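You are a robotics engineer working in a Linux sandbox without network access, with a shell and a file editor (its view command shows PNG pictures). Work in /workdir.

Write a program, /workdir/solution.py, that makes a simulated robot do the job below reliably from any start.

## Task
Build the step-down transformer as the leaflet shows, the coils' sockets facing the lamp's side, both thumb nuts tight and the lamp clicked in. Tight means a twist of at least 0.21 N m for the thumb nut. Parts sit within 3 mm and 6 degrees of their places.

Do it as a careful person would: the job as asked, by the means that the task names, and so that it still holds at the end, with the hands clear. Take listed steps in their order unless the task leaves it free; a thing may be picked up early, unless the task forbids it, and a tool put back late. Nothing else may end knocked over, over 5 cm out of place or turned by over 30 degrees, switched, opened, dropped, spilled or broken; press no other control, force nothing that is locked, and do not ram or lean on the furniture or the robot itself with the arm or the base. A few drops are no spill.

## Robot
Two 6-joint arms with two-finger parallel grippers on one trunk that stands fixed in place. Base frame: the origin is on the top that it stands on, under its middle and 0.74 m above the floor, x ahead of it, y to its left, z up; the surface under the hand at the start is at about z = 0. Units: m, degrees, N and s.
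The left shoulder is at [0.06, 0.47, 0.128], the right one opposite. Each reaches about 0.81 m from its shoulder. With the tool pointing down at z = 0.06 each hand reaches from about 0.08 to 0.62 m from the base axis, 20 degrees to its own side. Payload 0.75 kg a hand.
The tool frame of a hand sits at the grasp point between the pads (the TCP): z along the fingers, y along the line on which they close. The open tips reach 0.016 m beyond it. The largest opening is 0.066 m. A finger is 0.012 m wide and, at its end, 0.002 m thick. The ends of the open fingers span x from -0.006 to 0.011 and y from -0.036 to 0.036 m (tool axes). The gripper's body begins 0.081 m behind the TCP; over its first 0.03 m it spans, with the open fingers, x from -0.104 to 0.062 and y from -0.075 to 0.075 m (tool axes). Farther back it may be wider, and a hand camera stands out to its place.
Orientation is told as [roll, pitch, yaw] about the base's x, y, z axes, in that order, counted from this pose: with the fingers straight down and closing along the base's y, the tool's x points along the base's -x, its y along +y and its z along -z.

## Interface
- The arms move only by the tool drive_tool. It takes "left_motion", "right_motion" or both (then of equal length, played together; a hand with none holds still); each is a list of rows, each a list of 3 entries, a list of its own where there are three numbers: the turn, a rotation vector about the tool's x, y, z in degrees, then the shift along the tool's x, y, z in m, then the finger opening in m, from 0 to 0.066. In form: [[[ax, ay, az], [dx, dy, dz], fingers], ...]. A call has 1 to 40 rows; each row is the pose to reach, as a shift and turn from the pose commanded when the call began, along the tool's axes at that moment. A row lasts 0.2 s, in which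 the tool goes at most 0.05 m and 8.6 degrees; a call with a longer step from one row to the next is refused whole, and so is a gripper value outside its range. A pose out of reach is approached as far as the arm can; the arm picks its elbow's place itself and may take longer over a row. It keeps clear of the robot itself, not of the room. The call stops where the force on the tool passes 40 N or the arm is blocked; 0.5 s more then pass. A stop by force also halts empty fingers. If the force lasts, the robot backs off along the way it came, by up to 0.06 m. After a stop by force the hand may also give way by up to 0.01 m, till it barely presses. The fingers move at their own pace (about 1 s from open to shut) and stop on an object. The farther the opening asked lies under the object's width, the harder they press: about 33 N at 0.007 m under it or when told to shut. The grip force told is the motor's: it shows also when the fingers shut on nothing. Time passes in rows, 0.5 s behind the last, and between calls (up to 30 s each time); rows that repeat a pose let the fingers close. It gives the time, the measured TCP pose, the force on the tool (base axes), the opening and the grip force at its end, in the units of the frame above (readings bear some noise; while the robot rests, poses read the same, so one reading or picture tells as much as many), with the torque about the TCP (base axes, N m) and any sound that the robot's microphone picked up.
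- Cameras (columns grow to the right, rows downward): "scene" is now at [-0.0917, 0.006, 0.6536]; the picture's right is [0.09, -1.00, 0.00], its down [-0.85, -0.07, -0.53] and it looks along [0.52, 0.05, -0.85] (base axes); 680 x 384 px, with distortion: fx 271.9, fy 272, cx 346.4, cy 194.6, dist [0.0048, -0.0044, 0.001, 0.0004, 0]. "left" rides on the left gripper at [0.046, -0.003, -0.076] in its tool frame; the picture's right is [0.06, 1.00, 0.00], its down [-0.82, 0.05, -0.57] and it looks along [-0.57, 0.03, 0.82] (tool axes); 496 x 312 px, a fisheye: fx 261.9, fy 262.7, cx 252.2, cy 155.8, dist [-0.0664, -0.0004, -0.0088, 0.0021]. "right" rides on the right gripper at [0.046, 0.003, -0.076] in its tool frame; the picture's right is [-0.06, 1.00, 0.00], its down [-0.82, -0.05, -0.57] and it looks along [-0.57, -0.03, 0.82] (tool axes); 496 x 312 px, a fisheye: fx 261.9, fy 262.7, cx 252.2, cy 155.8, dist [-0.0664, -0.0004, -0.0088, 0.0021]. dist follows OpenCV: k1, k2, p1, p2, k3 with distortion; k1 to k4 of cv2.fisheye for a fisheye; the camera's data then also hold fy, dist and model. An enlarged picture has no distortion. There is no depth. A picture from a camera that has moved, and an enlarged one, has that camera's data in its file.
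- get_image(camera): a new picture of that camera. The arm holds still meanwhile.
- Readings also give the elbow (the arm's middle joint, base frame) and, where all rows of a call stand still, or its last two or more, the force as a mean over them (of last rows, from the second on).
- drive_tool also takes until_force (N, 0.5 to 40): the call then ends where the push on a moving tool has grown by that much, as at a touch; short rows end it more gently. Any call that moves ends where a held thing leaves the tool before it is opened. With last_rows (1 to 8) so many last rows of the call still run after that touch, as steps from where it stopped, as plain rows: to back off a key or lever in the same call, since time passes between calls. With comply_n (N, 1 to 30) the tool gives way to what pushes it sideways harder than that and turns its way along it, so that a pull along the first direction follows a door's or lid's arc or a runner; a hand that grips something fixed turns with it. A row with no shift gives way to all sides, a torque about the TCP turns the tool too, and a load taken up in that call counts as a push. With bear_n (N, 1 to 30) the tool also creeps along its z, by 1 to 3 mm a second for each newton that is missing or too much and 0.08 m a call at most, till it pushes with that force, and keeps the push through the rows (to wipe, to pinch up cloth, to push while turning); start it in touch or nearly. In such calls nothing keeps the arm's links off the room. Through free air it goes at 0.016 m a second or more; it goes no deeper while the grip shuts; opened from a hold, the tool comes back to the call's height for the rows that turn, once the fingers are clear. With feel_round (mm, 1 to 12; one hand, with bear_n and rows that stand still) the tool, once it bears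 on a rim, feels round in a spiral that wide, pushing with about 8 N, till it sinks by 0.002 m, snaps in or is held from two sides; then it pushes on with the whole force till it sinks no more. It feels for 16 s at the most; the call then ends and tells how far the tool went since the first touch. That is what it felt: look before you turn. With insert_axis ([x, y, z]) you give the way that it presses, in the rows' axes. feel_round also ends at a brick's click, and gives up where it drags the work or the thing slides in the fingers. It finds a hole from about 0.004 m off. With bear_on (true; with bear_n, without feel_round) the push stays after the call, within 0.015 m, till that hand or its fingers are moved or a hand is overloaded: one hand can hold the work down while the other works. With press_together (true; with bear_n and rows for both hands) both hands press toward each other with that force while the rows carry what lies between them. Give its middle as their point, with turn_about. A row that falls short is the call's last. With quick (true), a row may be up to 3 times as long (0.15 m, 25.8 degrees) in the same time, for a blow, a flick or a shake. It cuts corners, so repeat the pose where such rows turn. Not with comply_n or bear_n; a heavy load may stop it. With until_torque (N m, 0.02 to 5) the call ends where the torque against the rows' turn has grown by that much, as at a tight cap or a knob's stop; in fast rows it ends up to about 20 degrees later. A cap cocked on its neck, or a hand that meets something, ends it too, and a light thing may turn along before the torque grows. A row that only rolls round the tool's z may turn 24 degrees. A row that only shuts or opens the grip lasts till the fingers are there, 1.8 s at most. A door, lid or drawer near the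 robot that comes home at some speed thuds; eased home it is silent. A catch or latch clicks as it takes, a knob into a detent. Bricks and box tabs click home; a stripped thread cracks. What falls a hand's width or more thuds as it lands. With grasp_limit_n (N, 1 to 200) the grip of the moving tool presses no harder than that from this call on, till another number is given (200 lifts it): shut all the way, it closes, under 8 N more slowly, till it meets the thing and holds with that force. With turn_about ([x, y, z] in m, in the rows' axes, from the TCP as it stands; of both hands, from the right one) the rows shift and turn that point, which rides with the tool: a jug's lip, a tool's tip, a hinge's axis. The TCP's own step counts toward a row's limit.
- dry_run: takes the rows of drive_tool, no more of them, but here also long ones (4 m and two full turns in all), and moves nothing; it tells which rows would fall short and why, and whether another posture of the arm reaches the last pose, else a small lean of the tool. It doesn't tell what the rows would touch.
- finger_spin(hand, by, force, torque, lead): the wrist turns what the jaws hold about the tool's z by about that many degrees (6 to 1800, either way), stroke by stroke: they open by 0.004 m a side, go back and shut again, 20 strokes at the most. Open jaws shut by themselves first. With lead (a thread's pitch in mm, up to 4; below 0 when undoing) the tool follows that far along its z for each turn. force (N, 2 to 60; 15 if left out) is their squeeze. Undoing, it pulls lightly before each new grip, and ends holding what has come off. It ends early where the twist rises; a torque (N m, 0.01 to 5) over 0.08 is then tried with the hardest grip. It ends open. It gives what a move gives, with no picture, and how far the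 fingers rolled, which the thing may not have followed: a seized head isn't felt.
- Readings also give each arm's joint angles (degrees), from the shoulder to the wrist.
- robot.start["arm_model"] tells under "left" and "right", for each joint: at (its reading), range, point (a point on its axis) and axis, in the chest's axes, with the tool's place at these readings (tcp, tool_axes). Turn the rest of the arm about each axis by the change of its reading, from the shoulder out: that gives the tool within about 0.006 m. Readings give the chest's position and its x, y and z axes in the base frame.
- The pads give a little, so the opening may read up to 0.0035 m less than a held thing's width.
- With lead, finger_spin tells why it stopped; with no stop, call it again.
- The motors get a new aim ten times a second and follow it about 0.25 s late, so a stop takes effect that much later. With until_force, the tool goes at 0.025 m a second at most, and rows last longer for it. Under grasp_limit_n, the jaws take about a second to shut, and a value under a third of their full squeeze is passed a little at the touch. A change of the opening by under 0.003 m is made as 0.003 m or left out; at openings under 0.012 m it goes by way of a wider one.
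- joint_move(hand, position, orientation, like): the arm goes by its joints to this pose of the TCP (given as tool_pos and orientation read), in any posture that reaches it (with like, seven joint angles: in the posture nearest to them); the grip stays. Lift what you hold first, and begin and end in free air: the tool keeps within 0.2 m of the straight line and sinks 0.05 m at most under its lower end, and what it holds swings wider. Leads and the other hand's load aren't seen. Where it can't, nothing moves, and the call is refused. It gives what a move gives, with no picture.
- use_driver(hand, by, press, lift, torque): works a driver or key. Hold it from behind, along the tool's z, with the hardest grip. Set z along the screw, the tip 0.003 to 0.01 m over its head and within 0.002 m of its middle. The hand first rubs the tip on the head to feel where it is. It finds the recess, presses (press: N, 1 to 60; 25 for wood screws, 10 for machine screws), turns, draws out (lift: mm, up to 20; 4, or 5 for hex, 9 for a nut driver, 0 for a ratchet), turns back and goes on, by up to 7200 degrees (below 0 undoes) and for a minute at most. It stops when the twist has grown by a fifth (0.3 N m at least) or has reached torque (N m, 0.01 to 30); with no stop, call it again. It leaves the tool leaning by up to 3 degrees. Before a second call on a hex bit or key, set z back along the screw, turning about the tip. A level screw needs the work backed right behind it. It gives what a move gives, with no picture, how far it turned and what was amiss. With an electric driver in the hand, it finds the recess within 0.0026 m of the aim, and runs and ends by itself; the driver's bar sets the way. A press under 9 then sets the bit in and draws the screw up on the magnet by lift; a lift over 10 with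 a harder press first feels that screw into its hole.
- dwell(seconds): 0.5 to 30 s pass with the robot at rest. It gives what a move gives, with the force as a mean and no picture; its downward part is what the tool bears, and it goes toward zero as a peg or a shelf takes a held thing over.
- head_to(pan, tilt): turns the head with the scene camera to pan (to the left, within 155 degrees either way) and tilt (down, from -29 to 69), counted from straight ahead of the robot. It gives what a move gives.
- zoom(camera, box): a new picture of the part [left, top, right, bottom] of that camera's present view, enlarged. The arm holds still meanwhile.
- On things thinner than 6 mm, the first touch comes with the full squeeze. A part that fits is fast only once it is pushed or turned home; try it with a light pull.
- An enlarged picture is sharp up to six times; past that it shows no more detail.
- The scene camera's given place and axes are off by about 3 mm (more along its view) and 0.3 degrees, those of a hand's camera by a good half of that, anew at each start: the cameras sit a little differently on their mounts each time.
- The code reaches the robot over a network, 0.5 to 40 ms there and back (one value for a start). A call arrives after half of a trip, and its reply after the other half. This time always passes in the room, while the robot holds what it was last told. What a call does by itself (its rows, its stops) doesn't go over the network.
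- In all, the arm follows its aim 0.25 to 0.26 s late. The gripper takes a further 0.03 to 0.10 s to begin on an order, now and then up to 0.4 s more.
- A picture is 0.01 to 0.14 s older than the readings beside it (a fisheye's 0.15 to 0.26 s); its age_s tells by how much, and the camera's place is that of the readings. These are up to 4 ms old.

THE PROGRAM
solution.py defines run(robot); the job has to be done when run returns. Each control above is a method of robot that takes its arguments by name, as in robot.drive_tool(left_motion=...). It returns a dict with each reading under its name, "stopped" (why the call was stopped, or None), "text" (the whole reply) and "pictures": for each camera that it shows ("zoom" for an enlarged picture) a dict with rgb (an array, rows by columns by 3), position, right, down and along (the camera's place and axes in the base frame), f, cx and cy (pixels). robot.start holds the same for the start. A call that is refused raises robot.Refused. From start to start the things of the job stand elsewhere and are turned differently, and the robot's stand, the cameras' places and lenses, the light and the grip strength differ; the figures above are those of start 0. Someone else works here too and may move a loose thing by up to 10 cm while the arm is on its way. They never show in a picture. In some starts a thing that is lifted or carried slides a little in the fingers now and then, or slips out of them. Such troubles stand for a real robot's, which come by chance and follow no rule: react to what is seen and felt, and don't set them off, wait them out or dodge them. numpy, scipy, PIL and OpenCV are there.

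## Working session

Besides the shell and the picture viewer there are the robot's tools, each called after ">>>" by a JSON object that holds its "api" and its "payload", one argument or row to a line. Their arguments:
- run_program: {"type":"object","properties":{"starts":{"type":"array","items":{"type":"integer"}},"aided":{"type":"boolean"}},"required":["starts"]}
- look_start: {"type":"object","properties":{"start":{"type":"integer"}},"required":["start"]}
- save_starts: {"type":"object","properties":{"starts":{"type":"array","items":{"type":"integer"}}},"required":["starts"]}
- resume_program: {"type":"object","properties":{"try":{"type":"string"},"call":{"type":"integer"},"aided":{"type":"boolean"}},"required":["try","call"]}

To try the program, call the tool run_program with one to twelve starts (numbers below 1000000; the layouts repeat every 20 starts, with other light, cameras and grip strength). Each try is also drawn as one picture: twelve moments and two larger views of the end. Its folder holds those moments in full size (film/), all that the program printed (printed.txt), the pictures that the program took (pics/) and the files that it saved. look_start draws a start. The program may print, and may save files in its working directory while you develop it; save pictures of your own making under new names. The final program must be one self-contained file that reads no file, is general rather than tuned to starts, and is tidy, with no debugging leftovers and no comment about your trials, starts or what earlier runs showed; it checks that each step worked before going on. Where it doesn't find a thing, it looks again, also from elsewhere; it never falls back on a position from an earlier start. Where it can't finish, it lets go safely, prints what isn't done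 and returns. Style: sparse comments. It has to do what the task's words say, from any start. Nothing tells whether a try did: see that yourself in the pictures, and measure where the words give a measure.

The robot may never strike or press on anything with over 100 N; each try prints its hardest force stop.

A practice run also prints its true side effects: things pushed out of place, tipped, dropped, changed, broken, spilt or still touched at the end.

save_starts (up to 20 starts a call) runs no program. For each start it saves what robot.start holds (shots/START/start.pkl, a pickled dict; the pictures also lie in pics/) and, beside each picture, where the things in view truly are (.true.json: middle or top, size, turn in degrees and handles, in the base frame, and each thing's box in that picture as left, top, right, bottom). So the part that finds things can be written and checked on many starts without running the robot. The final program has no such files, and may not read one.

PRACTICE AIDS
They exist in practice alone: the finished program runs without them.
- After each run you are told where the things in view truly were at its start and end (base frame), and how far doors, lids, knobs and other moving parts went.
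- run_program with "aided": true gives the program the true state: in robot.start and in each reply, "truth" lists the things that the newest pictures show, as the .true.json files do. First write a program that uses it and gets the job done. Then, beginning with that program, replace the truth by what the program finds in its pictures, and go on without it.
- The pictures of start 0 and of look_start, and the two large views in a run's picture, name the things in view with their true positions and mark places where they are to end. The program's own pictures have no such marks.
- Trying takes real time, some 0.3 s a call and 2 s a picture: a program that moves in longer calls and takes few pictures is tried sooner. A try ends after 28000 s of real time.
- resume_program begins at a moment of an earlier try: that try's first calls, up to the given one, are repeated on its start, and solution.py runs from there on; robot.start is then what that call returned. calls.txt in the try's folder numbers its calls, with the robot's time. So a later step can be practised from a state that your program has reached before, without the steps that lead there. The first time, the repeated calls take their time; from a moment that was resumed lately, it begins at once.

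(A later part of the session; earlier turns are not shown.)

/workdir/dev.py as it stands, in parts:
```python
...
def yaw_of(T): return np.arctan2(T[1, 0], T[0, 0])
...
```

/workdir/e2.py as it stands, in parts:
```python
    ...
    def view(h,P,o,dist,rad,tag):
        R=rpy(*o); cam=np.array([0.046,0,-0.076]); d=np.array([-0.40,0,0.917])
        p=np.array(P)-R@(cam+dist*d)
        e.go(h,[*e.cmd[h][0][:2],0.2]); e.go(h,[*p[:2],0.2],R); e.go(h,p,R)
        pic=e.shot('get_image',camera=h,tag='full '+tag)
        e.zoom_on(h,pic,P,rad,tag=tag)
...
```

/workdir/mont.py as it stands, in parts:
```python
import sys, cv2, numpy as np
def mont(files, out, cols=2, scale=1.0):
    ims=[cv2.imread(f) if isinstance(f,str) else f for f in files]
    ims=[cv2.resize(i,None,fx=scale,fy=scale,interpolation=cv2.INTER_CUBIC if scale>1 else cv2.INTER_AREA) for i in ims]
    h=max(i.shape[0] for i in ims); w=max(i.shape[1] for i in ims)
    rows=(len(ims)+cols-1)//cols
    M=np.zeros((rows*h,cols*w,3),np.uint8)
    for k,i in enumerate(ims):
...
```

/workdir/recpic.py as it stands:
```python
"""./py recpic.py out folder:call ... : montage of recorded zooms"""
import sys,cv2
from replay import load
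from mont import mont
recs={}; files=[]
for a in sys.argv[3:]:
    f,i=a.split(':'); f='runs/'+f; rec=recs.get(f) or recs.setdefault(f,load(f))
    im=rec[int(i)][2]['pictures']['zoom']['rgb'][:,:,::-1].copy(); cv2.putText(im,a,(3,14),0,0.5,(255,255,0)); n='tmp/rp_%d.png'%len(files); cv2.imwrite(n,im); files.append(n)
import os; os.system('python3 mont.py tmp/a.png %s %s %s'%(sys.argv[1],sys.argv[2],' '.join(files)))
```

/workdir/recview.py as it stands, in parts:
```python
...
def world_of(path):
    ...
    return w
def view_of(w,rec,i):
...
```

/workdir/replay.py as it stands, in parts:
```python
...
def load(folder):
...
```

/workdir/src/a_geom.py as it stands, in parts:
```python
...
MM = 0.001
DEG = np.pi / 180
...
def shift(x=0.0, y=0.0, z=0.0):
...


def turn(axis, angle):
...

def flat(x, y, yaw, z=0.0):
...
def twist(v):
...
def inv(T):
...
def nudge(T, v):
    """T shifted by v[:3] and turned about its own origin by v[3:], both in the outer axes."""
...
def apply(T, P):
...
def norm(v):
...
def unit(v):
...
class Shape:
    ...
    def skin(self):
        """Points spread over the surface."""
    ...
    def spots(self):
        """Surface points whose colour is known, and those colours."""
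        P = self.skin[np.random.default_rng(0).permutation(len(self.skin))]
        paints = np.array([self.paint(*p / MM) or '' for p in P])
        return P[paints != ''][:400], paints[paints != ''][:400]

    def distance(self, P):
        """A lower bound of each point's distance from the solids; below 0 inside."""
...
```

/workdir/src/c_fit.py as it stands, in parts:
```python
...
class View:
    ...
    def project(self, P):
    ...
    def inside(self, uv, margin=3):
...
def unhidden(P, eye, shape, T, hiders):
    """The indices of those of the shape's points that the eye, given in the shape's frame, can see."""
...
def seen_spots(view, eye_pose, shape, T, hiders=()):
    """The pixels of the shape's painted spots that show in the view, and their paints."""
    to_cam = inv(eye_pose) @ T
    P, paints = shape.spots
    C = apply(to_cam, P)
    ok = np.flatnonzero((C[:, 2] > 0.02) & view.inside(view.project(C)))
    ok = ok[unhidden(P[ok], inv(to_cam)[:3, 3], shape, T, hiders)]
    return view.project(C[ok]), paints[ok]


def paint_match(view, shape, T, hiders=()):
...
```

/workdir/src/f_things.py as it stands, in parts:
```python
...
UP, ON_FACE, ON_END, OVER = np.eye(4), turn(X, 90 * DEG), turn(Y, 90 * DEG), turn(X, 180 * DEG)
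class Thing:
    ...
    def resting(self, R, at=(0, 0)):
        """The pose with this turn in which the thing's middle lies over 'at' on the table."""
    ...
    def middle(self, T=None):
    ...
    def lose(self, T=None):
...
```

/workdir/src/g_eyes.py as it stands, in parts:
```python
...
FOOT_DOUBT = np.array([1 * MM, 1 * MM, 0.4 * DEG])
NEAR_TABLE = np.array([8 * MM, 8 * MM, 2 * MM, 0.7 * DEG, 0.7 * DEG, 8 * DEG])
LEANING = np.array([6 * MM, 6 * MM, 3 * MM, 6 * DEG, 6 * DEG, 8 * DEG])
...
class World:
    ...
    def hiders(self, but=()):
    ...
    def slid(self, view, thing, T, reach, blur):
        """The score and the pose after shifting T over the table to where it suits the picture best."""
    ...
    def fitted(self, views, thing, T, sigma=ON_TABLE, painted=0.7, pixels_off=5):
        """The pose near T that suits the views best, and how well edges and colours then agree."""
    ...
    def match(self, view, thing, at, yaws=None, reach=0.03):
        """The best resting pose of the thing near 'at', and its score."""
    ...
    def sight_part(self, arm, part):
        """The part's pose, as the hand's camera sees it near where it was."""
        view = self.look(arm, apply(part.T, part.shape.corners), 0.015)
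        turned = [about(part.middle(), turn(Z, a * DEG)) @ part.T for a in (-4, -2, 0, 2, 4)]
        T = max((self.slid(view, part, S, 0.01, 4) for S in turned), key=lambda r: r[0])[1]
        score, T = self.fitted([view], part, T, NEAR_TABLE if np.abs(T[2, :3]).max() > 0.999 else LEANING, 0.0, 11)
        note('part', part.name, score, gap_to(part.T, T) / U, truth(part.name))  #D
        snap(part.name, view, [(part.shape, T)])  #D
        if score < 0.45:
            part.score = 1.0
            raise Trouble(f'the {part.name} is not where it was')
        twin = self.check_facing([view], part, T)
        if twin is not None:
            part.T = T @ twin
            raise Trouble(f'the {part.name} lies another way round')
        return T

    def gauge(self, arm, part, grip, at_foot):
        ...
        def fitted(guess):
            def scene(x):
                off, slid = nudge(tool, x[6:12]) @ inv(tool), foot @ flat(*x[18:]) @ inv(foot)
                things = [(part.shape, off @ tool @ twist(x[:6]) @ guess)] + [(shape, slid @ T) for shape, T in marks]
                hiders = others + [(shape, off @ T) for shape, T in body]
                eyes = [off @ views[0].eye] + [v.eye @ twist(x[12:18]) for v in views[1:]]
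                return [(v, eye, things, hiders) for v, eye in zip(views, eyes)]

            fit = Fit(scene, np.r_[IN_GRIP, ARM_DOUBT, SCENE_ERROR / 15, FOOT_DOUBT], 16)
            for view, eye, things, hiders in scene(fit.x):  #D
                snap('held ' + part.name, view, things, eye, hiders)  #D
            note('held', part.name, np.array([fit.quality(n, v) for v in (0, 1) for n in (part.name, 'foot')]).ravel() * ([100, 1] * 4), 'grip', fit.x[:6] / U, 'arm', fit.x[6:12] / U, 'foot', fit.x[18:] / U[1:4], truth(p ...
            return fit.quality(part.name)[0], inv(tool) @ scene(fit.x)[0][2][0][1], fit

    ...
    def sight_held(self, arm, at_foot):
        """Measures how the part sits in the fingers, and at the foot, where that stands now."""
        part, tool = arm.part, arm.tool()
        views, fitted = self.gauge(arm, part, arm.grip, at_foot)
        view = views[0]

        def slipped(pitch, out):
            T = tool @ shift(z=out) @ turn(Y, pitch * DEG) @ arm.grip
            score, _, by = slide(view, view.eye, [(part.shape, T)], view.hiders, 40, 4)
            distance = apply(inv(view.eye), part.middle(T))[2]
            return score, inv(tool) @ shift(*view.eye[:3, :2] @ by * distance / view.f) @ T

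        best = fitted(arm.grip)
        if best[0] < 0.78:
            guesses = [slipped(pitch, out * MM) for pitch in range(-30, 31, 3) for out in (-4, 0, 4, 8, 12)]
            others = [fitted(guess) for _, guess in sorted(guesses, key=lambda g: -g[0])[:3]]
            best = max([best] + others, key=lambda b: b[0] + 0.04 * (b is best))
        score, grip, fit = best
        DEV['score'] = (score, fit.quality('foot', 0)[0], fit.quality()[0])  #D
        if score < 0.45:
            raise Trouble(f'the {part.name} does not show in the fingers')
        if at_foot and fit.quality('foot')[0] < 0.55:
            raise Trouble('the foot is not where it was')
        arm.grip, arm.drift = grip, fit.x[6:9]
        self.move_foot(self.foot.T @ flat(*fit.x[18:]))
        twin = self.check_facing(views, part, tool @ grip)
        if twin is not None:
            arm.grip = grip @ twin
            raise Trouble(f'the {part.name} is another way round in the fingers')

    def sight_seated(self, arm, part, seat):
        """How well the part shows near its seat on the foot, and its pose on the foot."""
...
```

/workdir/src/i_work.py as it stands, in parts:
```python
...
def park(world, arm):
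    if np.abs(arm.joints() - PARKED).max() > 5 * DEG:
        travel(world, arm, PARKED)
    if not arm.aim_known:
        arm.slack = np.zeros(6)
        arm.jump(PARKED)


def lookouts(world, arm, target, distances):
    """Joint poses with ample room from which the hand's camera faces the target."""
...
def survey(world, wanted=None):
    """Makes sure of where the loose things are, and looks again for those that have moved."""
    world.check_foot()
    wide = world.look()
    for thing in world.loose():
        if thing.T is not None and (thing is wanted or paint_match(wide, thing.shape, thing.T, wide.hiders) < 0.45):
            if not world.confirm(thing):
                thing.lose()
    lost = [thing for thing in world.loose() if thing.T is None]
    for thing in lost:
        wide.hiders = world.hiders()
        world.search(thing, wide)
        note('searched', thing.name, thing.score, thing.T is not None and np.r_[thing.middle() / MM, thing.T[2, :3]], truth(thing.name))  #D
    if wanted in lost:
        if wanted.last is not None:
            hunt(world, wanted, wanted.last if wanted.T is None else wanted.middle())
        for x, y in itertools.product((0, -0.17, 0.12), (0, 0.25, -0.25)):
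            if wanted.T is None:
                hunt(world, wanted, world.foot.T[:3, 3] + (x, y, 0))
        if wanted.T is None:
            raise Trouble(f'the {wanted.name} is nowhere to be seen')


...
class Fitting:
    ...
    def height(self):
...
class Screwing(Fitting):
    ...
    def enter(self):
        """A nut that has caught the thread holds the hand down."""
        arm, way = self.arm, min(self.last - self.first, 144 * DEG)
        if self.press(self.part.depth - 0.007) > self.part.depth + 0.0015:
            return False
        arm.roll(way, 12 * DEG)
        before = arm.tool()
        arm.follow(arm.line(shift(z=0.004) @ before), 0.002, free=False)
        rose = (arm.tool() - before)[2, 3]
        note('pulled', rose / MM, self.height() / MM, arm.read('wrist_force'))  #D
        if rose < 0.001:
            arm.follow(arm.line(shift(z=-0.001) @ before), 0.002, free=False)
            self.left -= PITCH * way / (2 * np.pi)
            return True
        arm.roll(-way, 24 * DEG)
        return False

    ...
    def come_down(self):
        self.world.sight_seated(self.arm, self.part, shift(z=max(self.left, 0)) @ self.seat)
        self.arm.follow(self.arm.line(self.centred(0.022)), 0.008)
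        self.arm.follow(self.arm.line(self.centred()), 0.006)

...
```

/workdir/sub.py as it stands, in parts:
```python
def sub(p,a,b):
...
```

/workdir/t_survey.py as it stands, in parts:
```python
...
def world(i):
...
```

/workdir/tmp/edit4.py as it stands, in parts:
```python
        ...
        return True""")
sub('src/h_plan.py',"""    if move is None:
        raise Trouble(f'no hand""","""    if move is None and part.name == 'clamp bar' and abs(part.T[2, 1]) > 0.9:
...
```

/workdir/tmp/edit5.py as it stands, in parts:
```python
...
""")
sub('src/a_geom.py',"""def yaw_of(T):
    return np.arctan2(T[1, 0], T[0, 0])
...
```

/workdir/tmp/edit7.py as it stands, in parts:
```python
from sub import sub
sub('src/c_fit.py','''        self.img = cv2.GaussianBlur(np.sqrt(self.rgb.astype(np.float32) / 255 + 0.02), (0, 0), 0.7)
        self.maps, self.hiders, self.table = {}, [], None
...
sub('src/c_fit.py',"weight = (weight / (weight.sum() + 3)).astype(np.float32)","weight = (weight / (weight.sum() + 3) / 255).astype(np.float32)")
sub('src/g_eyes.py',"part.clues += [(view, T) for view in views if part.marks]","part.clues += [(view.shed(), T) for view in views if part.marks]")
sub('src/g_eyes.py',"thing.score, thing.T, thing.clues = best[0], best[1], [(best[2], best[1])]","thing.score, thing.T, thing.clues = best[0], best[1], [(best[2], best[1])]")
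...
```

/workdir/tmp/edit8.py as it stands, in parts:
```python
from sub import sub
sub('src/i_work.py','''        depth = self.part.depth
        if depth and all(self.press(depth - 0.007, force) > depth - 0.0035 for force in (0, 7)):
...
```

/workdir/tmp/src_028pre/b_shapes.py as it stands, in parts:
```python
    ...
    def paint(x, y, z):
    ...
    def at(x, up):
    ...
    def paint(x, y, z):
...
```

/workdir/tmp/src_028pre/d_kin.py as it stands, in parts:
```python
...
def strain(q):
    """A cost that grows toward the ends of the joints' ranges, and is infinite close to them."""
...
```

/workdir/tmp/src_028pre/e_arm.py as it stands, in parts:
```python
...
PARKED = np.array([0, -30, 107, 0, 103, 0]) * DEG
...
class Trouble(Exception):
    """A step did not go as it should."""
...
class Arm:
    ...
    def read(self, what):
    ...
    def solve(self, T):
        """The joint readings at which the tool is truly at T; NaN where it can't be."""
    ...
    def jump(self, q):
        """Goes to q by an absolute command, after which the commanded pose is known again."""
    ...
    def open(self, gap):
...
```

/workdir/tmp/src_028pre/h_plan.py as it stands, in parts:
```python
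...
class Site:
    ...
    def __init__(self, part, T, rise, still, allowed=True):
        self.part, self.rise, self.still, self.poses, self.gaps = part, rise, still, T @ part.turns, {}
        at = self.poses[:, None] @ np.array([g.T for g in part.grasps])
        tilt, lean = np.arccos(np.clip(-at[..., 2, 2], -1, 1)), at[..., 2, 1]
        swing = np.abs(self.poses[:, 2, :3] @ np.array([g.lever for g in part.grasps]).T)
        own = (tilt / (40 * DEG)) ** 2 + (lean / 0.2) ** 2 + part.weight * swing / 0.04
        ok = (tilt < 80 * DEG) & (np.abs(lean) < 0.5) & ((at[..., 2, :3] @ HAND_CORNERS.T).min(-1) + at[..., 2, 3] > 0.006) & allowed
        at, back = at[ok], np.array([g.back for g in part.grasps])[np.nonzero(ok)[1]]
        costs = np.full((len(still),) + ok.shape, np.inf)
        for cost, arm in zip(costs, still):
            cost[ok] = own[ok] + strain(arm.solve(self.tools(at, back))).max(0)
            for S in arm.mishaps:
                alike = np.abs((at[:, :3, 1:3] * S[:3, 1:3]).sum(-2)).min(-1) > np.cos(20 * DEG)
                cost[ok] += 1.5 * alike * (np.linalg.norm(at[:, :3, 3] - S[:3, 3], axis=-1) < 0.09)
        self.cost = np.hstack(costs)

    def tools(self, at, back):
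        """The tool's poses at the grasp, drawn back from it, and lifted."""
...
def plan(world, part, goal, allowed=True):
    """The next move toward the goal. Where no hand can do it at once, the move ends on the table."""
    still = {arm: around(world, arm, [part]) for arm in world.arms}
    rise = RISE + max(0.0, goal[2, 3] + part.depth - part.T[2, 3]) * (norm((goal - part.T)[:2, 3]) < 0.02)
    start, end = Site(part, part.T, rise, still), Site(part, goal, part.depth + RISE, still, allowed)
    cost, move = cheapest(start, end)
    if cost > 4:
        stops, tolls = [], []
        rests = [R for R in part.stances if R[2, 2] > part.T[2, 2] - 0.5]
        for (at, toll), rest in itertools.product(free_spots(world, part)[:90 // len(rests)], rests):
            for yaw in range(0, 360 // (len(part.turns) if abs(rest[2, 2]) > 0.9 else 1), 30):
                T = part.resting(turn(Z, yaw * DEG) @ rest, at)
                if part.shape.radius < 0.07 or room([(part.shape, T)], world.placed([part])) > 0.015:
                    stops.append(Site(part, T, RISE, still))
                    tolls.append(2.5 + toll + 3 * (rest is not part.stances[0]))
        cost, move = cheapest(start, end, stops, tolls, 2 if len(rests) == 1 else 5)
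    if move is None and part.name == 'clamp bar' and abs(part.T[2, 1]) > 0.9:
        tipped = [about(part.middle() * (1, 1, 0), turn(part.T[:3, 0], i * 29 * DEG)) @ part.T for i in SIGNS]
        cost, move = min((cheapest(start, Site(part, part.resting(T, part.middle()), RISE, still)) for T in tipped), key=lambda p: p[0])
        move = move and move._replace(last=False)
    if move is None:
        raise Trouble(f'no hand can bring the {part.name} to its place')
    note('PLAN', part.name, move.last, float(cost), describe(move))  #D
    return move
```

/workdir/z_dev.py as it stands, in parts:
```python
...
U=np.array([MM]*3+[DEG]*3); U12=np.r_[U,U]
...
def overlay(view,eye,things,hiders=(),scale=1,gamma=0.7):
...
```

View /workdir/tmp/a.png

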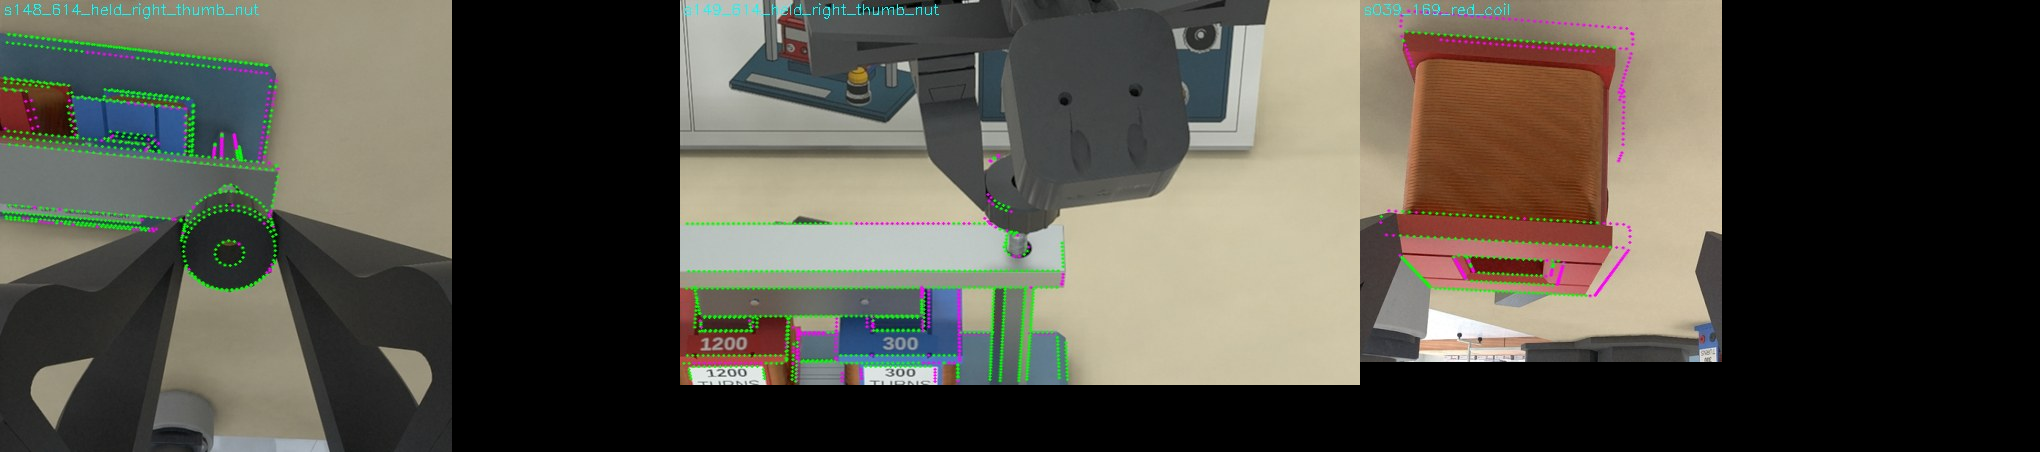

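```bash
cd /workdir && ./py recpic.py 3 0.9 033_start49:458 033_start49:461 033_start49:465 033_start49:466 033_start49:468 033_start50:233; ./py -c "
from replay import load
r=load('runs/033_start50')
print([l for l in r[235][2]['text'].split('\n') if 'reach' in l])
"; grep -h "left the tool" runs/02[3-9]*/log.txt runs/033*/log.txt | grep STOPPED | wc -l; for f in $(grep -l "left the tool" runs/02[3-9]*/log.txt runs/033*/log.txt); do grep -B3 "STOPPED.*left the tool" $f | cut -c1-70 | tr '\n' '|' | cut -c1-260; echo; done
```

```text
["right hand out of reach, approached as far as the arm can: row 1 (row 1: the arm would meet the robot's body; short by 0.005 m and 0.0 degrees)"]
13
161 settle [0.7 0.3 -5.3 0.1 0.2 -0.3]|162 settle [1 -0.2 0.3 -0.2 -0.2 -0.2]|163 closed 19.60 32.90 [-0.3 -0.7 -0.5 0 0 0]|164 STOPPED drive_tool stopped in row 5 (left hand): the held thing le|--|208 CHECKPOINT picked clamp bar t=276 real=253|208 suits [5 11

72 CHECKPOINT picked core t=108 real=124|72 suits [5 64 5 76 5 88 5 102.2]|72 route 45 0.03 10.08 16.40|73 STOPPED drive_tool stopped in row 6 (left hand): the held thing lef|

186 CHECKPOINT picked clamp bar t=245 real=249|186 suits [5 113.3 5 129.3 5 145.3 5 142.4]|186 route 1 0.00 13.18 22.00|187 STOPPED drive_tool stopped in row 4 (right hand): the held thing l|--|202 CHECKPOINT picked clamp bar t=270 real=266|202 suits [5 113.4 

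211 settle [-0.4 -0.9 -6.4 0 0.2 0]|212 settle [-1.2 0.2 -0.3 0 0.2 0]|213 closed 23.40 32.90 [0.6 -0.8 -0.2 -0.2 0 0.2]|214 STOPPED drive_tool stopped in row 5 (left hand): the held thing le|

96 CHECKPOINT picked core t=142 real=128|96 suits [5 17 5 29 5 41 5 40.1]|96 route 48 0.05 -1.25 22.00|97 STOPPED drive_tool stopped in row 3 (right hand): the held thing le|

71 CHECKPOINT picked core t=207 real=1561|71 suits [4.7 61.7 5 73.7 5 85.7 5 100]|71 route 48 0.00 5.82 16.14|72 STOPPED drive_tool stopped in row 6 (right hand): the held thing le|

70 CHECKPOINT picked core t=101 real=115|70 suits [5 64.3 5 76.3 5 88.3 5 102.6]|70 route 81 0.07 9.07 16.71|71 STOPPED drive_tool stopped in row 5 (left hand): the held thing lef|

181 CHECKPOINT picked red coil t=246 real=272|181 suits [5 62.6 5 96.6 5 130.6 5 96.6]|181 route 3 0.00 3.64 12.12|182 STOPPED drive_tool stopped in row 14 (left hand): the held thing l|--|363 held blue coil [87.1 180.7 0 0 0 0 0 0] grip [0 0.3 -0.1 0.1 -0.3 |

295 CHECKPOINT picked blue coil t=431 real=479|295 suits [5 60.6 5 94.6 5 128.6 5 90.5]|295 route 18 0.00 21.78 12.12|296 STOPPED drive_tool stopped in row 5 (right hand): the held thing l|
```

View /workdir/tmp/a.png

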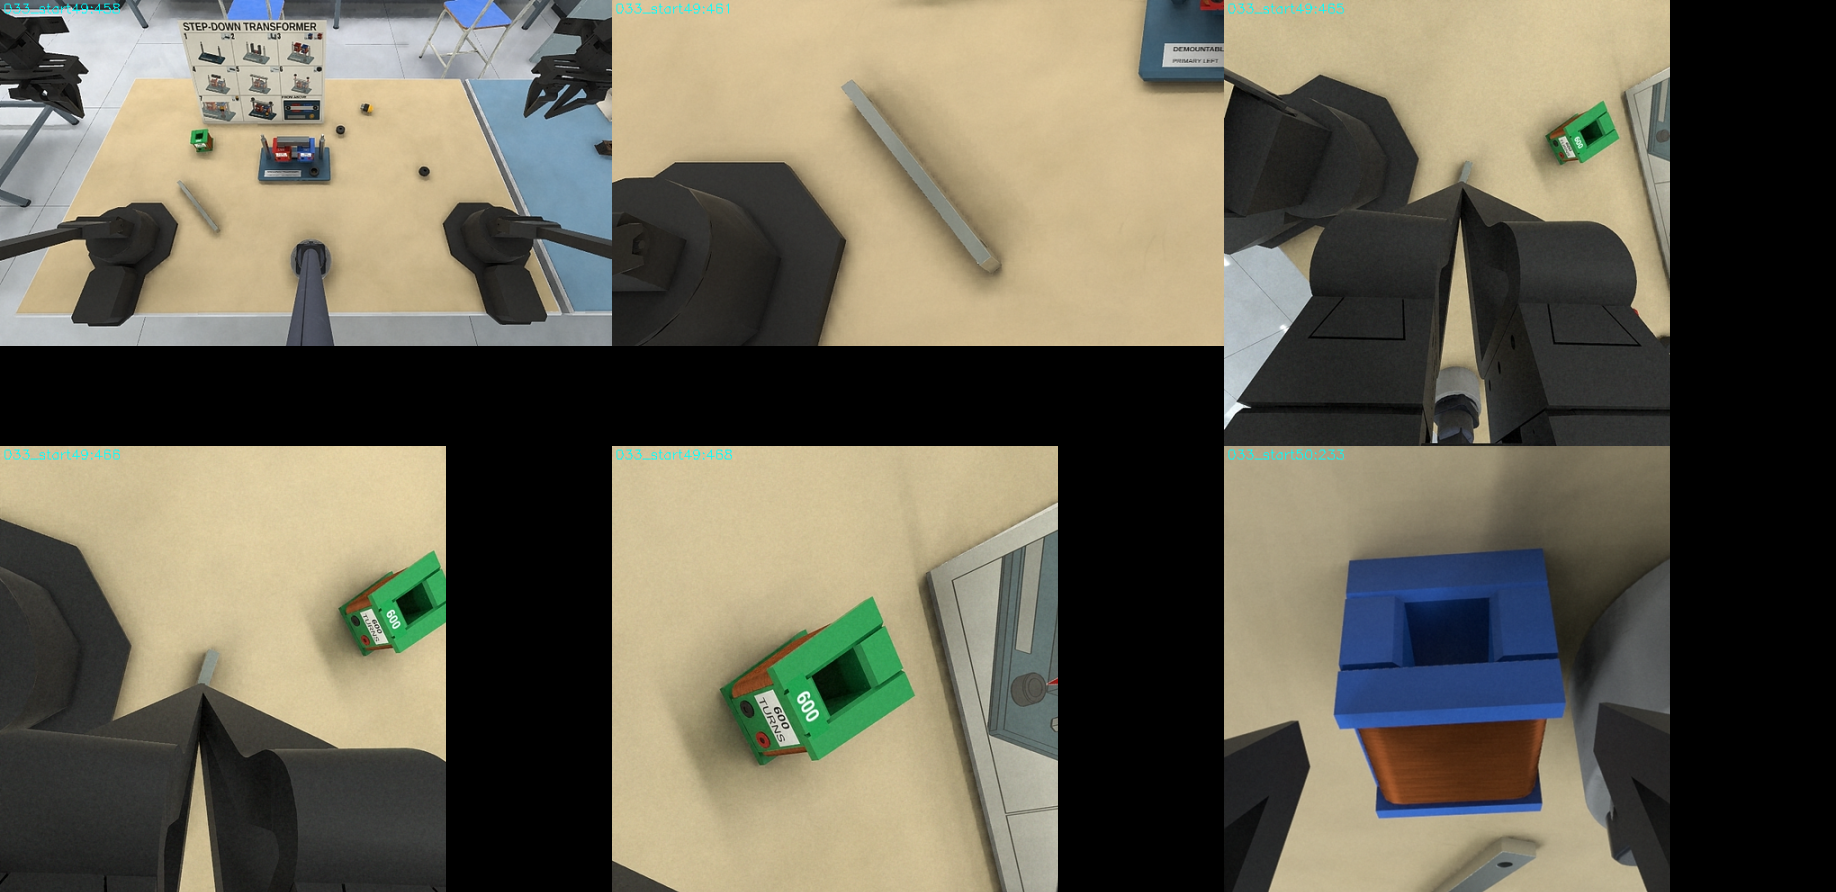

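```bash
cd /workdir && cat recview.py | head -30; cat t_lean.py; cat t_fall.py
```

```text
from dev import *
from replay import load
def world_of(path):
    s=pickle.load(open(path,'rb'))
    class Shim: start=s['start']
    w=World(Shim()); w.link.now.update(s['now']); vars(w).update(s['w'])
    for n,d in s['th'].items(): vars(w.things[n]).update(d)
    for a,d in zip(w.arms,s['ar']): vars(a).update(d); a.part=w.things.get(d['part'])
    return w
def view_of(w,rec,i):
    for c,a,r in rec[:i+1]: w.link.now.update(r)
    v=View(r['pictures']['zoom']); arm={x.side:x for x in w.arms}.get(a['camera'])
    v.eye=arm.camera(arm.joints()) if arm else v.T@twist(w.scene_error); v.table=w.tables.get(a['camera']); return v
def bundle(make,d,free,views,Ts,sig_t=0.002,sig_r=0.003,iters=(6,4,3,2.5,2.5,2.5),sig=2.0,hiders=None):
    d=dict(d); d0=dict(d); Ts=list(Ts); X0=np.zeros(6*len(views))
    for reach in iters:
        s=make(d); sv=[make({**d,k:d[k]+0.01}) for k in free]; n=len(free)+6*len(views); Js=[];O=[];S=[];W=[]
        for i,(v,T) in enumerate(zip(views,Ts)):
            E=v.eye; tc=inv(E)@T; eye=inv(tc)[:3,3]
            P,D,w,cnt=s.outline(eye,4*norm(eye)/v.f); C=apply(tc,P); uv=v.project(C); al=v.project(C+1e-4*D@tc[:3,:3].T)-uv
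            ok=np.flatnonzero(v.inside(uv)&(w>0)); ok=ok[unhidden(P[ok],eye,s,T,v.hiders)]; nr=unit(al[ok])[:,::-1]*(1,-1); uv=uv[ok]
            J=np.zeros((len(ok),n))
            for j,q in enumerate(sv): J[:,j]=((v.project(apply(tc,q.outline(eye,0,cnt)[0][ok]))-uv)*nr).sum(1)/0.01
            for j in range(6): J[:,len(free)+6*i+j]=((v.project(apply(inv(E)@nudge(T,1e-6*np.eye(6)[j]),P[ok]))-uv)*nr).sum(1)/1e-6
            o,st=v.edges_across(uv,nr,reach); Js.append(J);O.append(o);S.append(st);W.append(w[ok])
        J,O,S,W=(np.concatenate(m) for m in(Js,O,S,W)); pr=np.diag(np.r_[np.full(len(free),sig),np.tile([sig_t]*3+[sig_r]*3,len(views))]**-2.); x0=np.r_[[d[k]-d0[k] for k in free],X0]
        dx=np.zeros(n); r=np.arange(len(J))
        for wd in np.geomspace(reach/2,0.7,8):
            tr=S/(1+((O-(J@dx)[:,None])/wd)**2)**2; pk=tr.argmax(1); w=W*tr[r,pk]/(2*wd)**2; H=J.T@(J*w[:,None])+pr
            dx=np.linalg.solve(H,J.T@(w*O[r,pk])-pr@x0)
from recview import *
import re,dev
def case(run,call,name,seed):
    sts=sorted(int(re.findall(r'state_(\d+)',f)[0]) for f in glob.glob(f'runs/{run}/state_*')); st=min(s for s in sts if s>=call)
    w=world_of(f'runs/{run}/state_{st}.pkl'); rec=load('runs/'+run); p=w.things[name]; p.T=None; p.fallen=True; p.last=np.zeros(3)
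    for a in w.arms: a.part=None
    v=view_of(w,rec,call); v.hiders=w.hiders([w.foot]); t0=time.time()
    tr=[t for t in rec[call][2]['truth'] if name.split()[-1] in t['name'] and 'yoke' not in t['name'] or name=='yoke' in t['name']]
    sc,T=w.match(v,p,np.array(seed)*MM,reach=0.015+0.35*p.shape.radius)
    print(run,call,name,'%.2f'%sc,T is not None and (p.middle(T)/MM,'tilt %.0f'%np.degrees(np.arccos(T[2,2]))),[(t['centre'],t['tilt']) for t in tr],'%.0fs'%(time.time()-t0),flush=True)
    return cv2.resize(overlay(v,v.eye,[(p.shape,T)] if T is not None else []),(680,385))
ims=[]
for run,call in [a.split(':') for a in sys.argv[1:]]:
    for l in open(f'runs/{run}/log.txt'):
        m=re.match(call+r' seed (.*) \[(.*)\]',l)
        if m: ims.append(case(run,int(call),m.group(1),[float(x) for x in m.group(2).split()]))
ims+=[ims[0]*0]*(-len(ims)%3); cv2.imwrite('tmp/a.png',np.vstack([np.hstack(ims[i:i+3]) for i in range(0,len(ims),3)]))
from t_plan import *
v='-v' in sys.argv
if not v: dev.note=lambda *a:None
names=[a for a in sys.argv[1:] if not a.isdigit() and a!='-v']
for i in [int(a) for a in sys.argv[1:] if a.isdigit()]:
    r,w=setup(i); rng=np.random.default_rng(i)
    for n,H in HOME.items():
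        p=w.things[n]; allowed=[g.T[2,2]<-0.999 for g in p.grasps] if 'nut' in n else True; home=p.middle()[:2]
        if n not in('blue coil','right thumb nut') and (not names or any(x in n for x in names)):
          for R in p.stances:
            while True:
                at=home+rng.normal(0,0.06,2); T=p.resting(turn(Z,rng.uniform(0,7))@R,at)
                if room([(p.shape,T)],w.placed([p]))>0.002 and w.on_table(np.r_[at,0],0.03): break
            p.T=T; t0=time.time(); free=room([(p.shape,T)],w.placed([p]),0.06)
            print(i,n,np.round(R[2,:3]).astype(int),np.round(at/MM),'room %.0f'%(free/MM),chain_of(w,p,H,allowed),'%.0fs'%(time.time()-t0),flush=True)
        p.T=w.foot.T@H
```

```bash
cd /workdir && cat > tmp/dbg.py <<'EOF'
from recview import *
run='033_start49'; w=world_of(f'runs/{run}/state_470.pkl'); rec=load('runs/'+run); p=w.things['clamp bar']; p.T=None; p.fallen=True; p.last=np.zeros(3)
v=view_of(w,rec,461); v.hiders=w.hiders([w.foot]); ims=[]
T=p.resting(turn(Z,-136*DEG)@ON_FACE,(.1535,.321))
T=w.slid(v,p,T,0.01,2)[1]; s,T=w.fitted([v],p,T); print(s,w.fitted([v],p,T,painted=0)[0],paint_match(v,p.shape,T,v.hiders),p.middle(T))
ims.append(overlay(v,v.eye,[(p.shape,T)],scale=1.5))
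old=w.fitted
def spy(*a,**k):
    r=old(*a,**k); print('%.2f'%r[0],p.middle(r[1])/MM,r[1][2,:3],'%.0f'%(yaw_of(r[1])/DEG)); return r
w.fitted=spy
s,T=w.match(v,p,np.array([.1532,.326,.005]),reach=0.015+0.35*p.shape.radius); print(s)
ims.append(overlay(v,v.eye,[(p.shape,T)],scale=1.5)); cv2.imwrite('tmp/a.png',np.hstack(ims))
EOF
./py tmp/dbg.py | head -14
```

```text
0.3715450373741802 0.7734242354715494 0.3361761271953583 [0.15 0.32 0.01]
0.31 [153.32 336.51   5.  ] [-0.  0.  1.] 44
0.10 [150.66 339.83   5.  ] [0. 0. 1.] 40
0.16 [154.28 335.22   5.  ] [-0.  0.  1.] 45
0.41 [151.38 322.02  12.  ] [ 0.  1. -0.] 44
0.32 [144.99 323.88  12.  ] [0. 1. 0.] 48
0.28 [148.1  325.82  12.  ] [-0.  1. -0.] 41
0.41489890476856645
```

View /workdir/tmp/a.png

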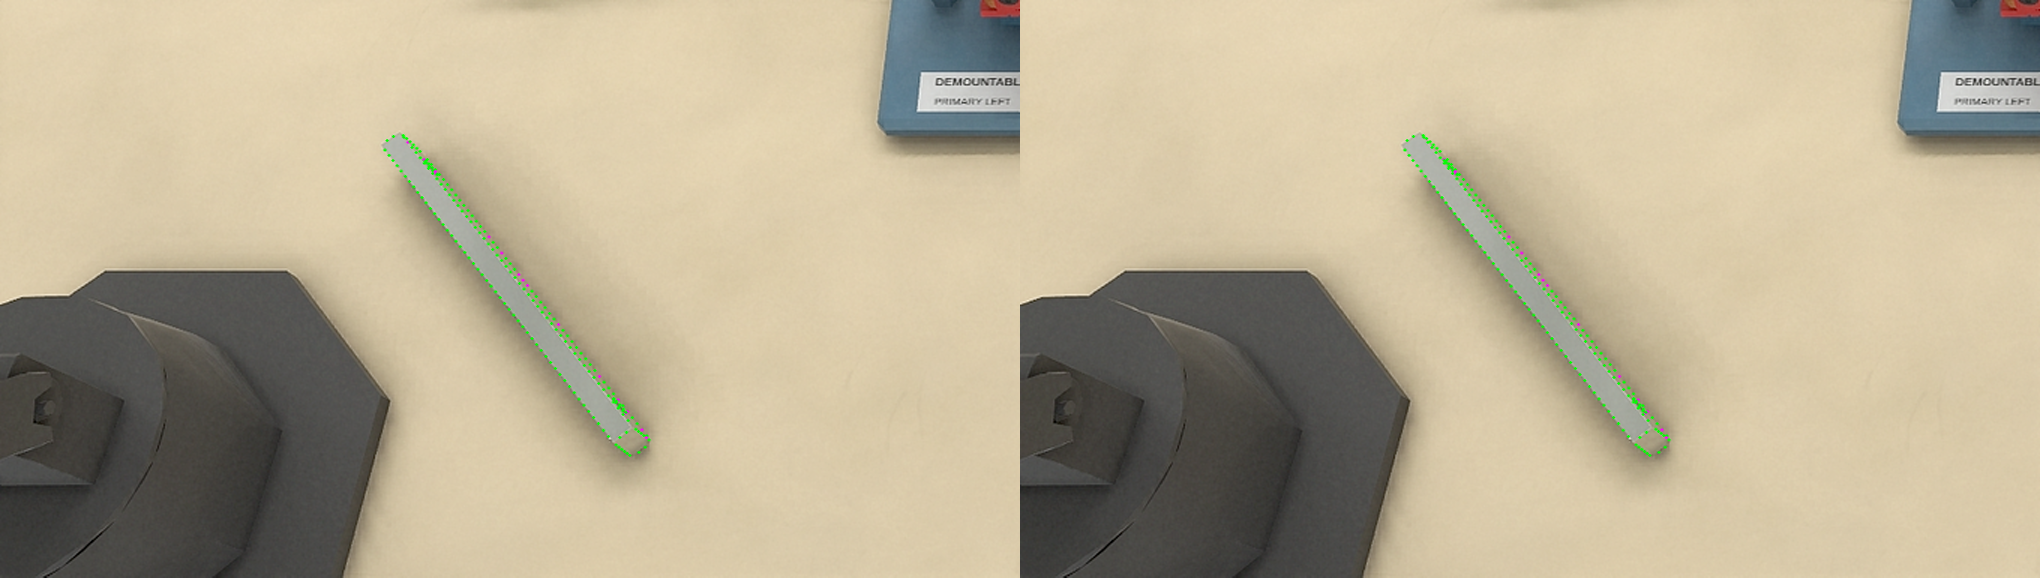

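```bash
cd /workdir && cp -r src tmp/src_033 && cat > tmp/edit9.py <<'EOF'
from sub import sub
# 1 grazing faces
sub('src/a_geom.py','''        """Surface points whose colour is known, and those colours."""
        P = self.skin[np.random.default_rng(0).permutation(len(self.skin))]
        paints = np.array([self.paint(*p / MM) or '' for p in P])
        return P[paints != ''][:400], paints[paints != ''][:400]
''','''        """Surface points whose colour is known, their normals, and those colours."""
        P = self.skin[np.random.default_rng(0).permutation(len(self.skin))]
        paints = np.array([self.paint(*p / MM) or '' for p in P])
        P, paints = P[paints != ''][:400], paints[paints != ''][:400]
        normals = [self.distance(P + 0.1 * MM * axis) - self.distance(P - 0.1 * MM * axis) for axis in (X, Y, Z)]
        return P, unit(np.column_stack(normals)), paints
''')
sub('src/c_fit.py','''    """The pixels of the shape's painted spots that show in the view, and their paints."""
    to_cam = inv(eye_pose) @ T
    P, paints = shape.spots
    C = apply(to_cam, P)
    ok = np.flatnonzero((C[:, 2] > 0.02) & view.inside(view.project(C)))
    ok = ok[unhidden(P[ok], inv(to_cam)[:3, 3], shape, T, hiders)]
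''','''    """The pixels of the shape's painted spots that show in the view, and their paints. Faces seen at a slant mirror the table."""
    to_cam = inv(eye_pose) @ T
    (P, normals, paints), eye = shape.spots, inv(to_cam)[:3, 3]
    C = apply(to_cam, P)
    ok = np.flatnonzero((C[:, 2] > 0.02) & view.inside(view.project(C)) & ((unit(eye - P) * normals).sum(1) > 0.35))
    ok = ok[unhidden(P[ok], eye, shape, T, hiders)]
''')
# 2 open fingers when parked
sub('src/i_work.py','''        arm.slack = np.zeros(6)
        arm.jump(PARKED)
''','''        arm.slack = np.zeros(6)
        arm.jump(PARKED)
    if arm.gap < 0.03:
        arm.open(0.05)
''')
# 3 pull test
sub('src/i_work.py',"        if rose < 0.001:\n","        if rose < 0.001 and self.height() < self.part.depth - 0.0008:\n")
sub('src/i_work.py','''"""A nut that has caught the thread holds the hand down."""''','''"""A nut that has caught the thread lies below the stud's top, and holds the hand down."""''')
# 4 play of the bar
sub('src/g_eyes.py','''                off, slid = nudge(tool, x[6:12]) @ inv(tool), foot @ flat(*x[18:]) @ inv(foot)
                things = [(part.shape, off @ tool @ twist(x[:6]) @ guess)] + [(shape, slid @ T) for shape, T in marks]
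''','''                off, slid = nudge(tool, x[6:12]) @ inv(tool), foot @ flat(*x[18:21]) @ inv(foot)
                things = [(part.shape, off @ tool @ twist(x[:6]) @ guess)]
                things += [(shape, slid @ T @ (flat(*x[21:]) if shape.name == 'clamp bar' else UP)) for shape, T in marks]
''')
sub('src/g_eyes.py',"SCENE_ERROR / 15, FOOT_DOUBT], 16)","SCENE_ERROR / 15, FOOT_DOUBT, BAR_PLAY], 16)")
sub('src/g_eyes.py',"'foot', fit.x[18:] / U[1:4], truth","'foot', fit.x[18:21] / U[1:4], 'bar', fit.x[21:] / U[1:4], truth")
s=open('src/g_eyes.py').read().replace("flat(*fit.x[18:])","flat(*fit.x[18:21])"); open('src/g_eyes.py','w').write(s)
sub('src/g_eyes.py',"NEAR_TABLE =","BAR_PLAY = np.array([1 * MM, 1 * MM, 0.6 * DEG])\nNEAR_TABLE =")
# 5 a nut that has fallen off
sub('src/i_work.py','''        self.world.sight_seated(self.arm, self.part, shift(z=max(self.left, 0)) @ self.seat)
''','''        if self.world.sight_seated(self.arm, self.part, shift(z=max(self.left, 0)) @ self.seat)[0] < 0.3:
            self.part.lose()
            self.part.built, self.part.fallen, self.arm.part = False, True, None
            raise Trouble(f'the {self.part.name} is not on its stud')
''')
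# 6 far from where it was
sub('src/g_eyes.py','''        if score < 0.45:
            part.score = 1.0
''','''        if score < 0.45 or norm(part.middle(T) - part.middle()) > 0.012:
            part.score = 1.0
''')
# 7 mishaps
sub('src/h_plan.py','''            cost[ok] = own[ok] + strain(arm.solve(self.tools(at, back))).max(0)
            for S in arm.mishaps:
                alike = np.abs((at[:, :3, 1:3] * S[:3, 1:3]).sum(-2)).min(-1) > np.cos(20 * DEG)
                cost[ok] += 1.5 * alike * (np.linalg.norm(at[:, :3, 3] - S[:3, 3], axis=-1) < 0.09)
''','''            failed = sum((np.abs((at[:, :3, 1:3] * S[:3, 1:3]).sum(-2)).min(-1) > np.cos(20 * DEG))
                         & (np.linalg.norm(at[:, :3, 3] - S[:3, 3], axis=-1) < 0.09) for S in arm.mishaps)
            cost[ok] = own[ok] + strain(arm.solve(self.tools(at, back))).max(0) + 1.5 * failed ** 2
''')
# 8 weak finds
sub('src/h_plan.py','''    if move is None:
        raise Trouble(f'no hand''','''    if move is None:
        part.score = 1.0
        raise Trouble(f'no hand''')
sub('src/i_work.py',"            if wanted.T is None:\n                hunt","            if wanted.score < 0.55:\n                hunt")
EOF
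./py tmp/edit9.py; ./py tmp/dbg.py | head -9; (./py t_survey.py 1 2 3 4 5 6 7 8 9 > tmp/ts_a.txt 2>&1 &) ; ./py t_survey.py 10 11 12 13 14 15 16 17 18 19 > tmp/ts_b.txt 2>&1; cat tmp/ts_a.txt tmp/ts_b.txt | cut -c1-200 | sed 's/foot True leaf([^)]*)//'; cat bench.py
```

```text
0.7757641897604554 0.779369105435002 0.8502199053764343 [0.15 0.32 0.01]
0.29 [153.4 336.4   5. ] [-0.  0.  1.] 44
0.18 [155.66 334.17   5.  ] [-0. -0.  1.] 42
0.16 [154.63 334.66   5.  ] [-0.  0.  1.] 46
0.78 [151.36 322.    12.  ] [ 0.  1. -0.] 44
0.78 [151.29 321.93  12.  ] [ 0.  1. -0.] 44
0.50 [150.55 322.85  12.  ] [ 0.  1. -0.] 43
0.7763806758972335
 1  4.4s  | gre 0.83 | red 0.87 | blu 0.85 | lam 0.86 | cla 0.67 | cor 0.75 | yok 0.89 | lef 0.82 | rig 0.80
 2  5.2s  | gre 0.87 | red 0.90 | blu 0.87 | lam 0.83 | cla 0.82 x2 | cor 0.77 | yok 0.89 | lef 0.84 | rig 0.82
 3  4.4s  | gre 0.85 | red 0.84 | blu 0.91 | lam 0.84 | cla 0.91 | cor 0.84 | yok 0.80 | lef 0.79 | rig 0.85
 4  4.4s  | gre 0.79 | red 0.85 | blu 0.87 | lam 0.86 | cla 0.69 | cor 0.75 | yok 0.81 | lef 0.82 | rig 0.75
 5  6.1s  | gre 0.84 | red 0.84 | blu 0.90 | lam 0.74 | cla 0.66 | cor 0.90 x2 | yok 0.86 | lef 0.80 | rig 0.86
 6  4.4s  | gre 0.86 | red 0.83 | blu 0.82 | lam 0.79 | cla 0.91 | cor 0.84 | yok 0.77 | lef 0.79 | rig 0.85
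 7  4.6s  | gre 0.88 | red 0.81 | blu 0.92 | lam 0.82 | cla 0.78 | cor 0.82 | yok 0.66 | lef 0.81 | rig 0.86
 8  4.6s  | gre 0.85 | red 0.84 | blu 0.84 | lam 0.76 | cla 0.79 | cor 0.76 | yok 0.72 | lef 0.81 | rig 0.75
 9  5.7s  | gre 0.85 | red 0.90 | blu 0.78 | lam 0.80 | cla 0.71 | cor 0.70 x2 | yok 0.88 | lef 0.83 | rig 0.86
10  4.5s  | gre 0.86 | red 0.93 | blu 0.82 | lam 0.80 | cla 0.67 | cor 0.82 | yok 0.90 | lef 0.84 | rig 0.85
11  5.5s  | gre 0.78 | red 0.83 | blu 0.86 | lam 0.80 | cla 0.89 | cor 0.69 x2 | yok 0.85 | lef 0.82 | rig 0.80
12  4.1s  | gre 0.81 | red 0.92 | blu 0.91 | lam 0.84 | cla 0.86 | cor 0.81 | yok 0.70 | lef 0.83 | rig 0.87
13  5.7s  | gre 0.88 | red 0.89 | blu 0.85 | lam 0.84 | cla 0.67 x3 | cor 0.76 | yok 0.90 | lef 0.76 | rig 0.76
14  4.6s  | gre 0.77 | red 0.91 | blu 0.80 | lam 0.80 | cla 0.79 | cor 0.81 | yok 0.76 | lef 0.71 | rig 0.80
15  4.5s  | gre 0.85 | red 0.85 | blu 0.89 | lam 0.70 | cla 0.91 | cor 0.83 | yok 0.85 | lef 0.84 | rig 0.82
16  8.2s  | gre 0.83 | red 0.80 | blu 0.87 | lam 0.80 | cla 0.59 x7 | cor 0.80 | yok 0.68 | lef 0.69 | rig 0.82
17  6.0s  | gre 0.77 | red 0.88 | blu 0.77 | lam 0.71 | cla 0.81 | cor 0.68 x2 | yok 0.76 | lef 0.82 | rig 0.82
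18  4.3s  | gre 0.87 | red 0.83 | blu 0.89 | lam 0.81 | cla 0.72 | cor 0.83 | yok 0.85 | lef 0.77 | rig 0.82
19  4.3s  | gre 0.87 | red 0.92 | blu 0.79 | lam 0.80 | cla 0.81 | cor 0.86 | yok 0.83 | lef 0.84 | rig 0.83
"""./py bench.py tag kinds name-regex folders... : reruns single vision steps of recorded tries; log in tmp/bench_tag"""
import sys,os,re,glob,pickle,shutil
from replay import load,Robot
tag,kinds,rx=sys.argv[1:4]; folders=[os.path.abspath(f) for f in sys.argv[4:]]
src=''.join(open(f).read() for f in sorted(glob.glob('src/[a-y]_*.py'))+['z_dev.py'])
out='tmp/bench_'+tag; shutil.rmtree(out,ignore_errors=True); os.makedirs(out); os.chdir(out); open('all.py','w').write(src)
exec(compile(src,'all.py','exec')); DEV.update(replay=True,bench=True)
if os.environ.get('SNAP')!='1': snap=lambda *a,**k:None
def cases(folder):
    with open(folder+'/cases.pkl','rb') as f:
        while True:
            try: yield pickle.load(f)
            except EOFError: return
for folder in folders:
    rec=load(folder); robot=Robot(rec); w=World(robot)
    for c in cases(folder):
        if c['kind'] not in kinds.split(','): continue
        for n,d in c['th'].items(): vars(w.things[n]).update(d)
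        for a,d in zip(w.arms,c['ar']): vars(a).update(d); a.part=w.things.get(d['part']); g=d['grasp']; a.grasp=g and w.things[g[0]].grasps[0]
        vars(w).update(c['w']); robot.i=c['i']; DEV['calls']=c['calls']
        for ctl,a,r in rec[:c['i']]:
            w.link.now.update(r)
            if ctl=='get_image': w.lenses['scene']=r['pictures']['scene']
        args=[w.arms[v=='right'] if k=='arm' else w.things[v] if k=='thing' else v for k,v in c['args']]
        name=([a.name for a in args if isinstance(a,Thing)]+[a.part.name for a in args if isinstance(a,Arm) and a.part]+[''])[0]
        if not re.search(rx,'%s %s %d'%(folder[-10:],name,c['calls'])): continue
        t=time.time(); note('CASE',folder[-10:],c['kind'],name)
        if c['kind']=='sight_held': before=args[0].grip; foot=w.foot.T
        if c['kind']=='sight_part': before=args[1].T
        try: r=getattr(w,c['kind'])(*args,**c['k'])
        except Trouble as e: print(folder[-10:],c['calls'],c['kind'],name,'TROUBLE',e); continue
        res={'sight_part':lambda:(0,gap_to(before,r)/U),'sight_seated':lambda:(DEV.get('score'),gap_to(args[2],r[1])/U,'drift',args[0].drift/MM),
             'sight_held':lambda:(DEV.get('score'),offset_of(args[0].grip@inv(before))/U,'drift',args[0].drift/MM,args[1])}.get(c['kind'],lambda:(r,))()
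        print(folder[-10:],c['calls'],c['kind'][6:],name,*[fmt(x) for x in res],'%.1fs'%(time.time()-t),flush=True)
```

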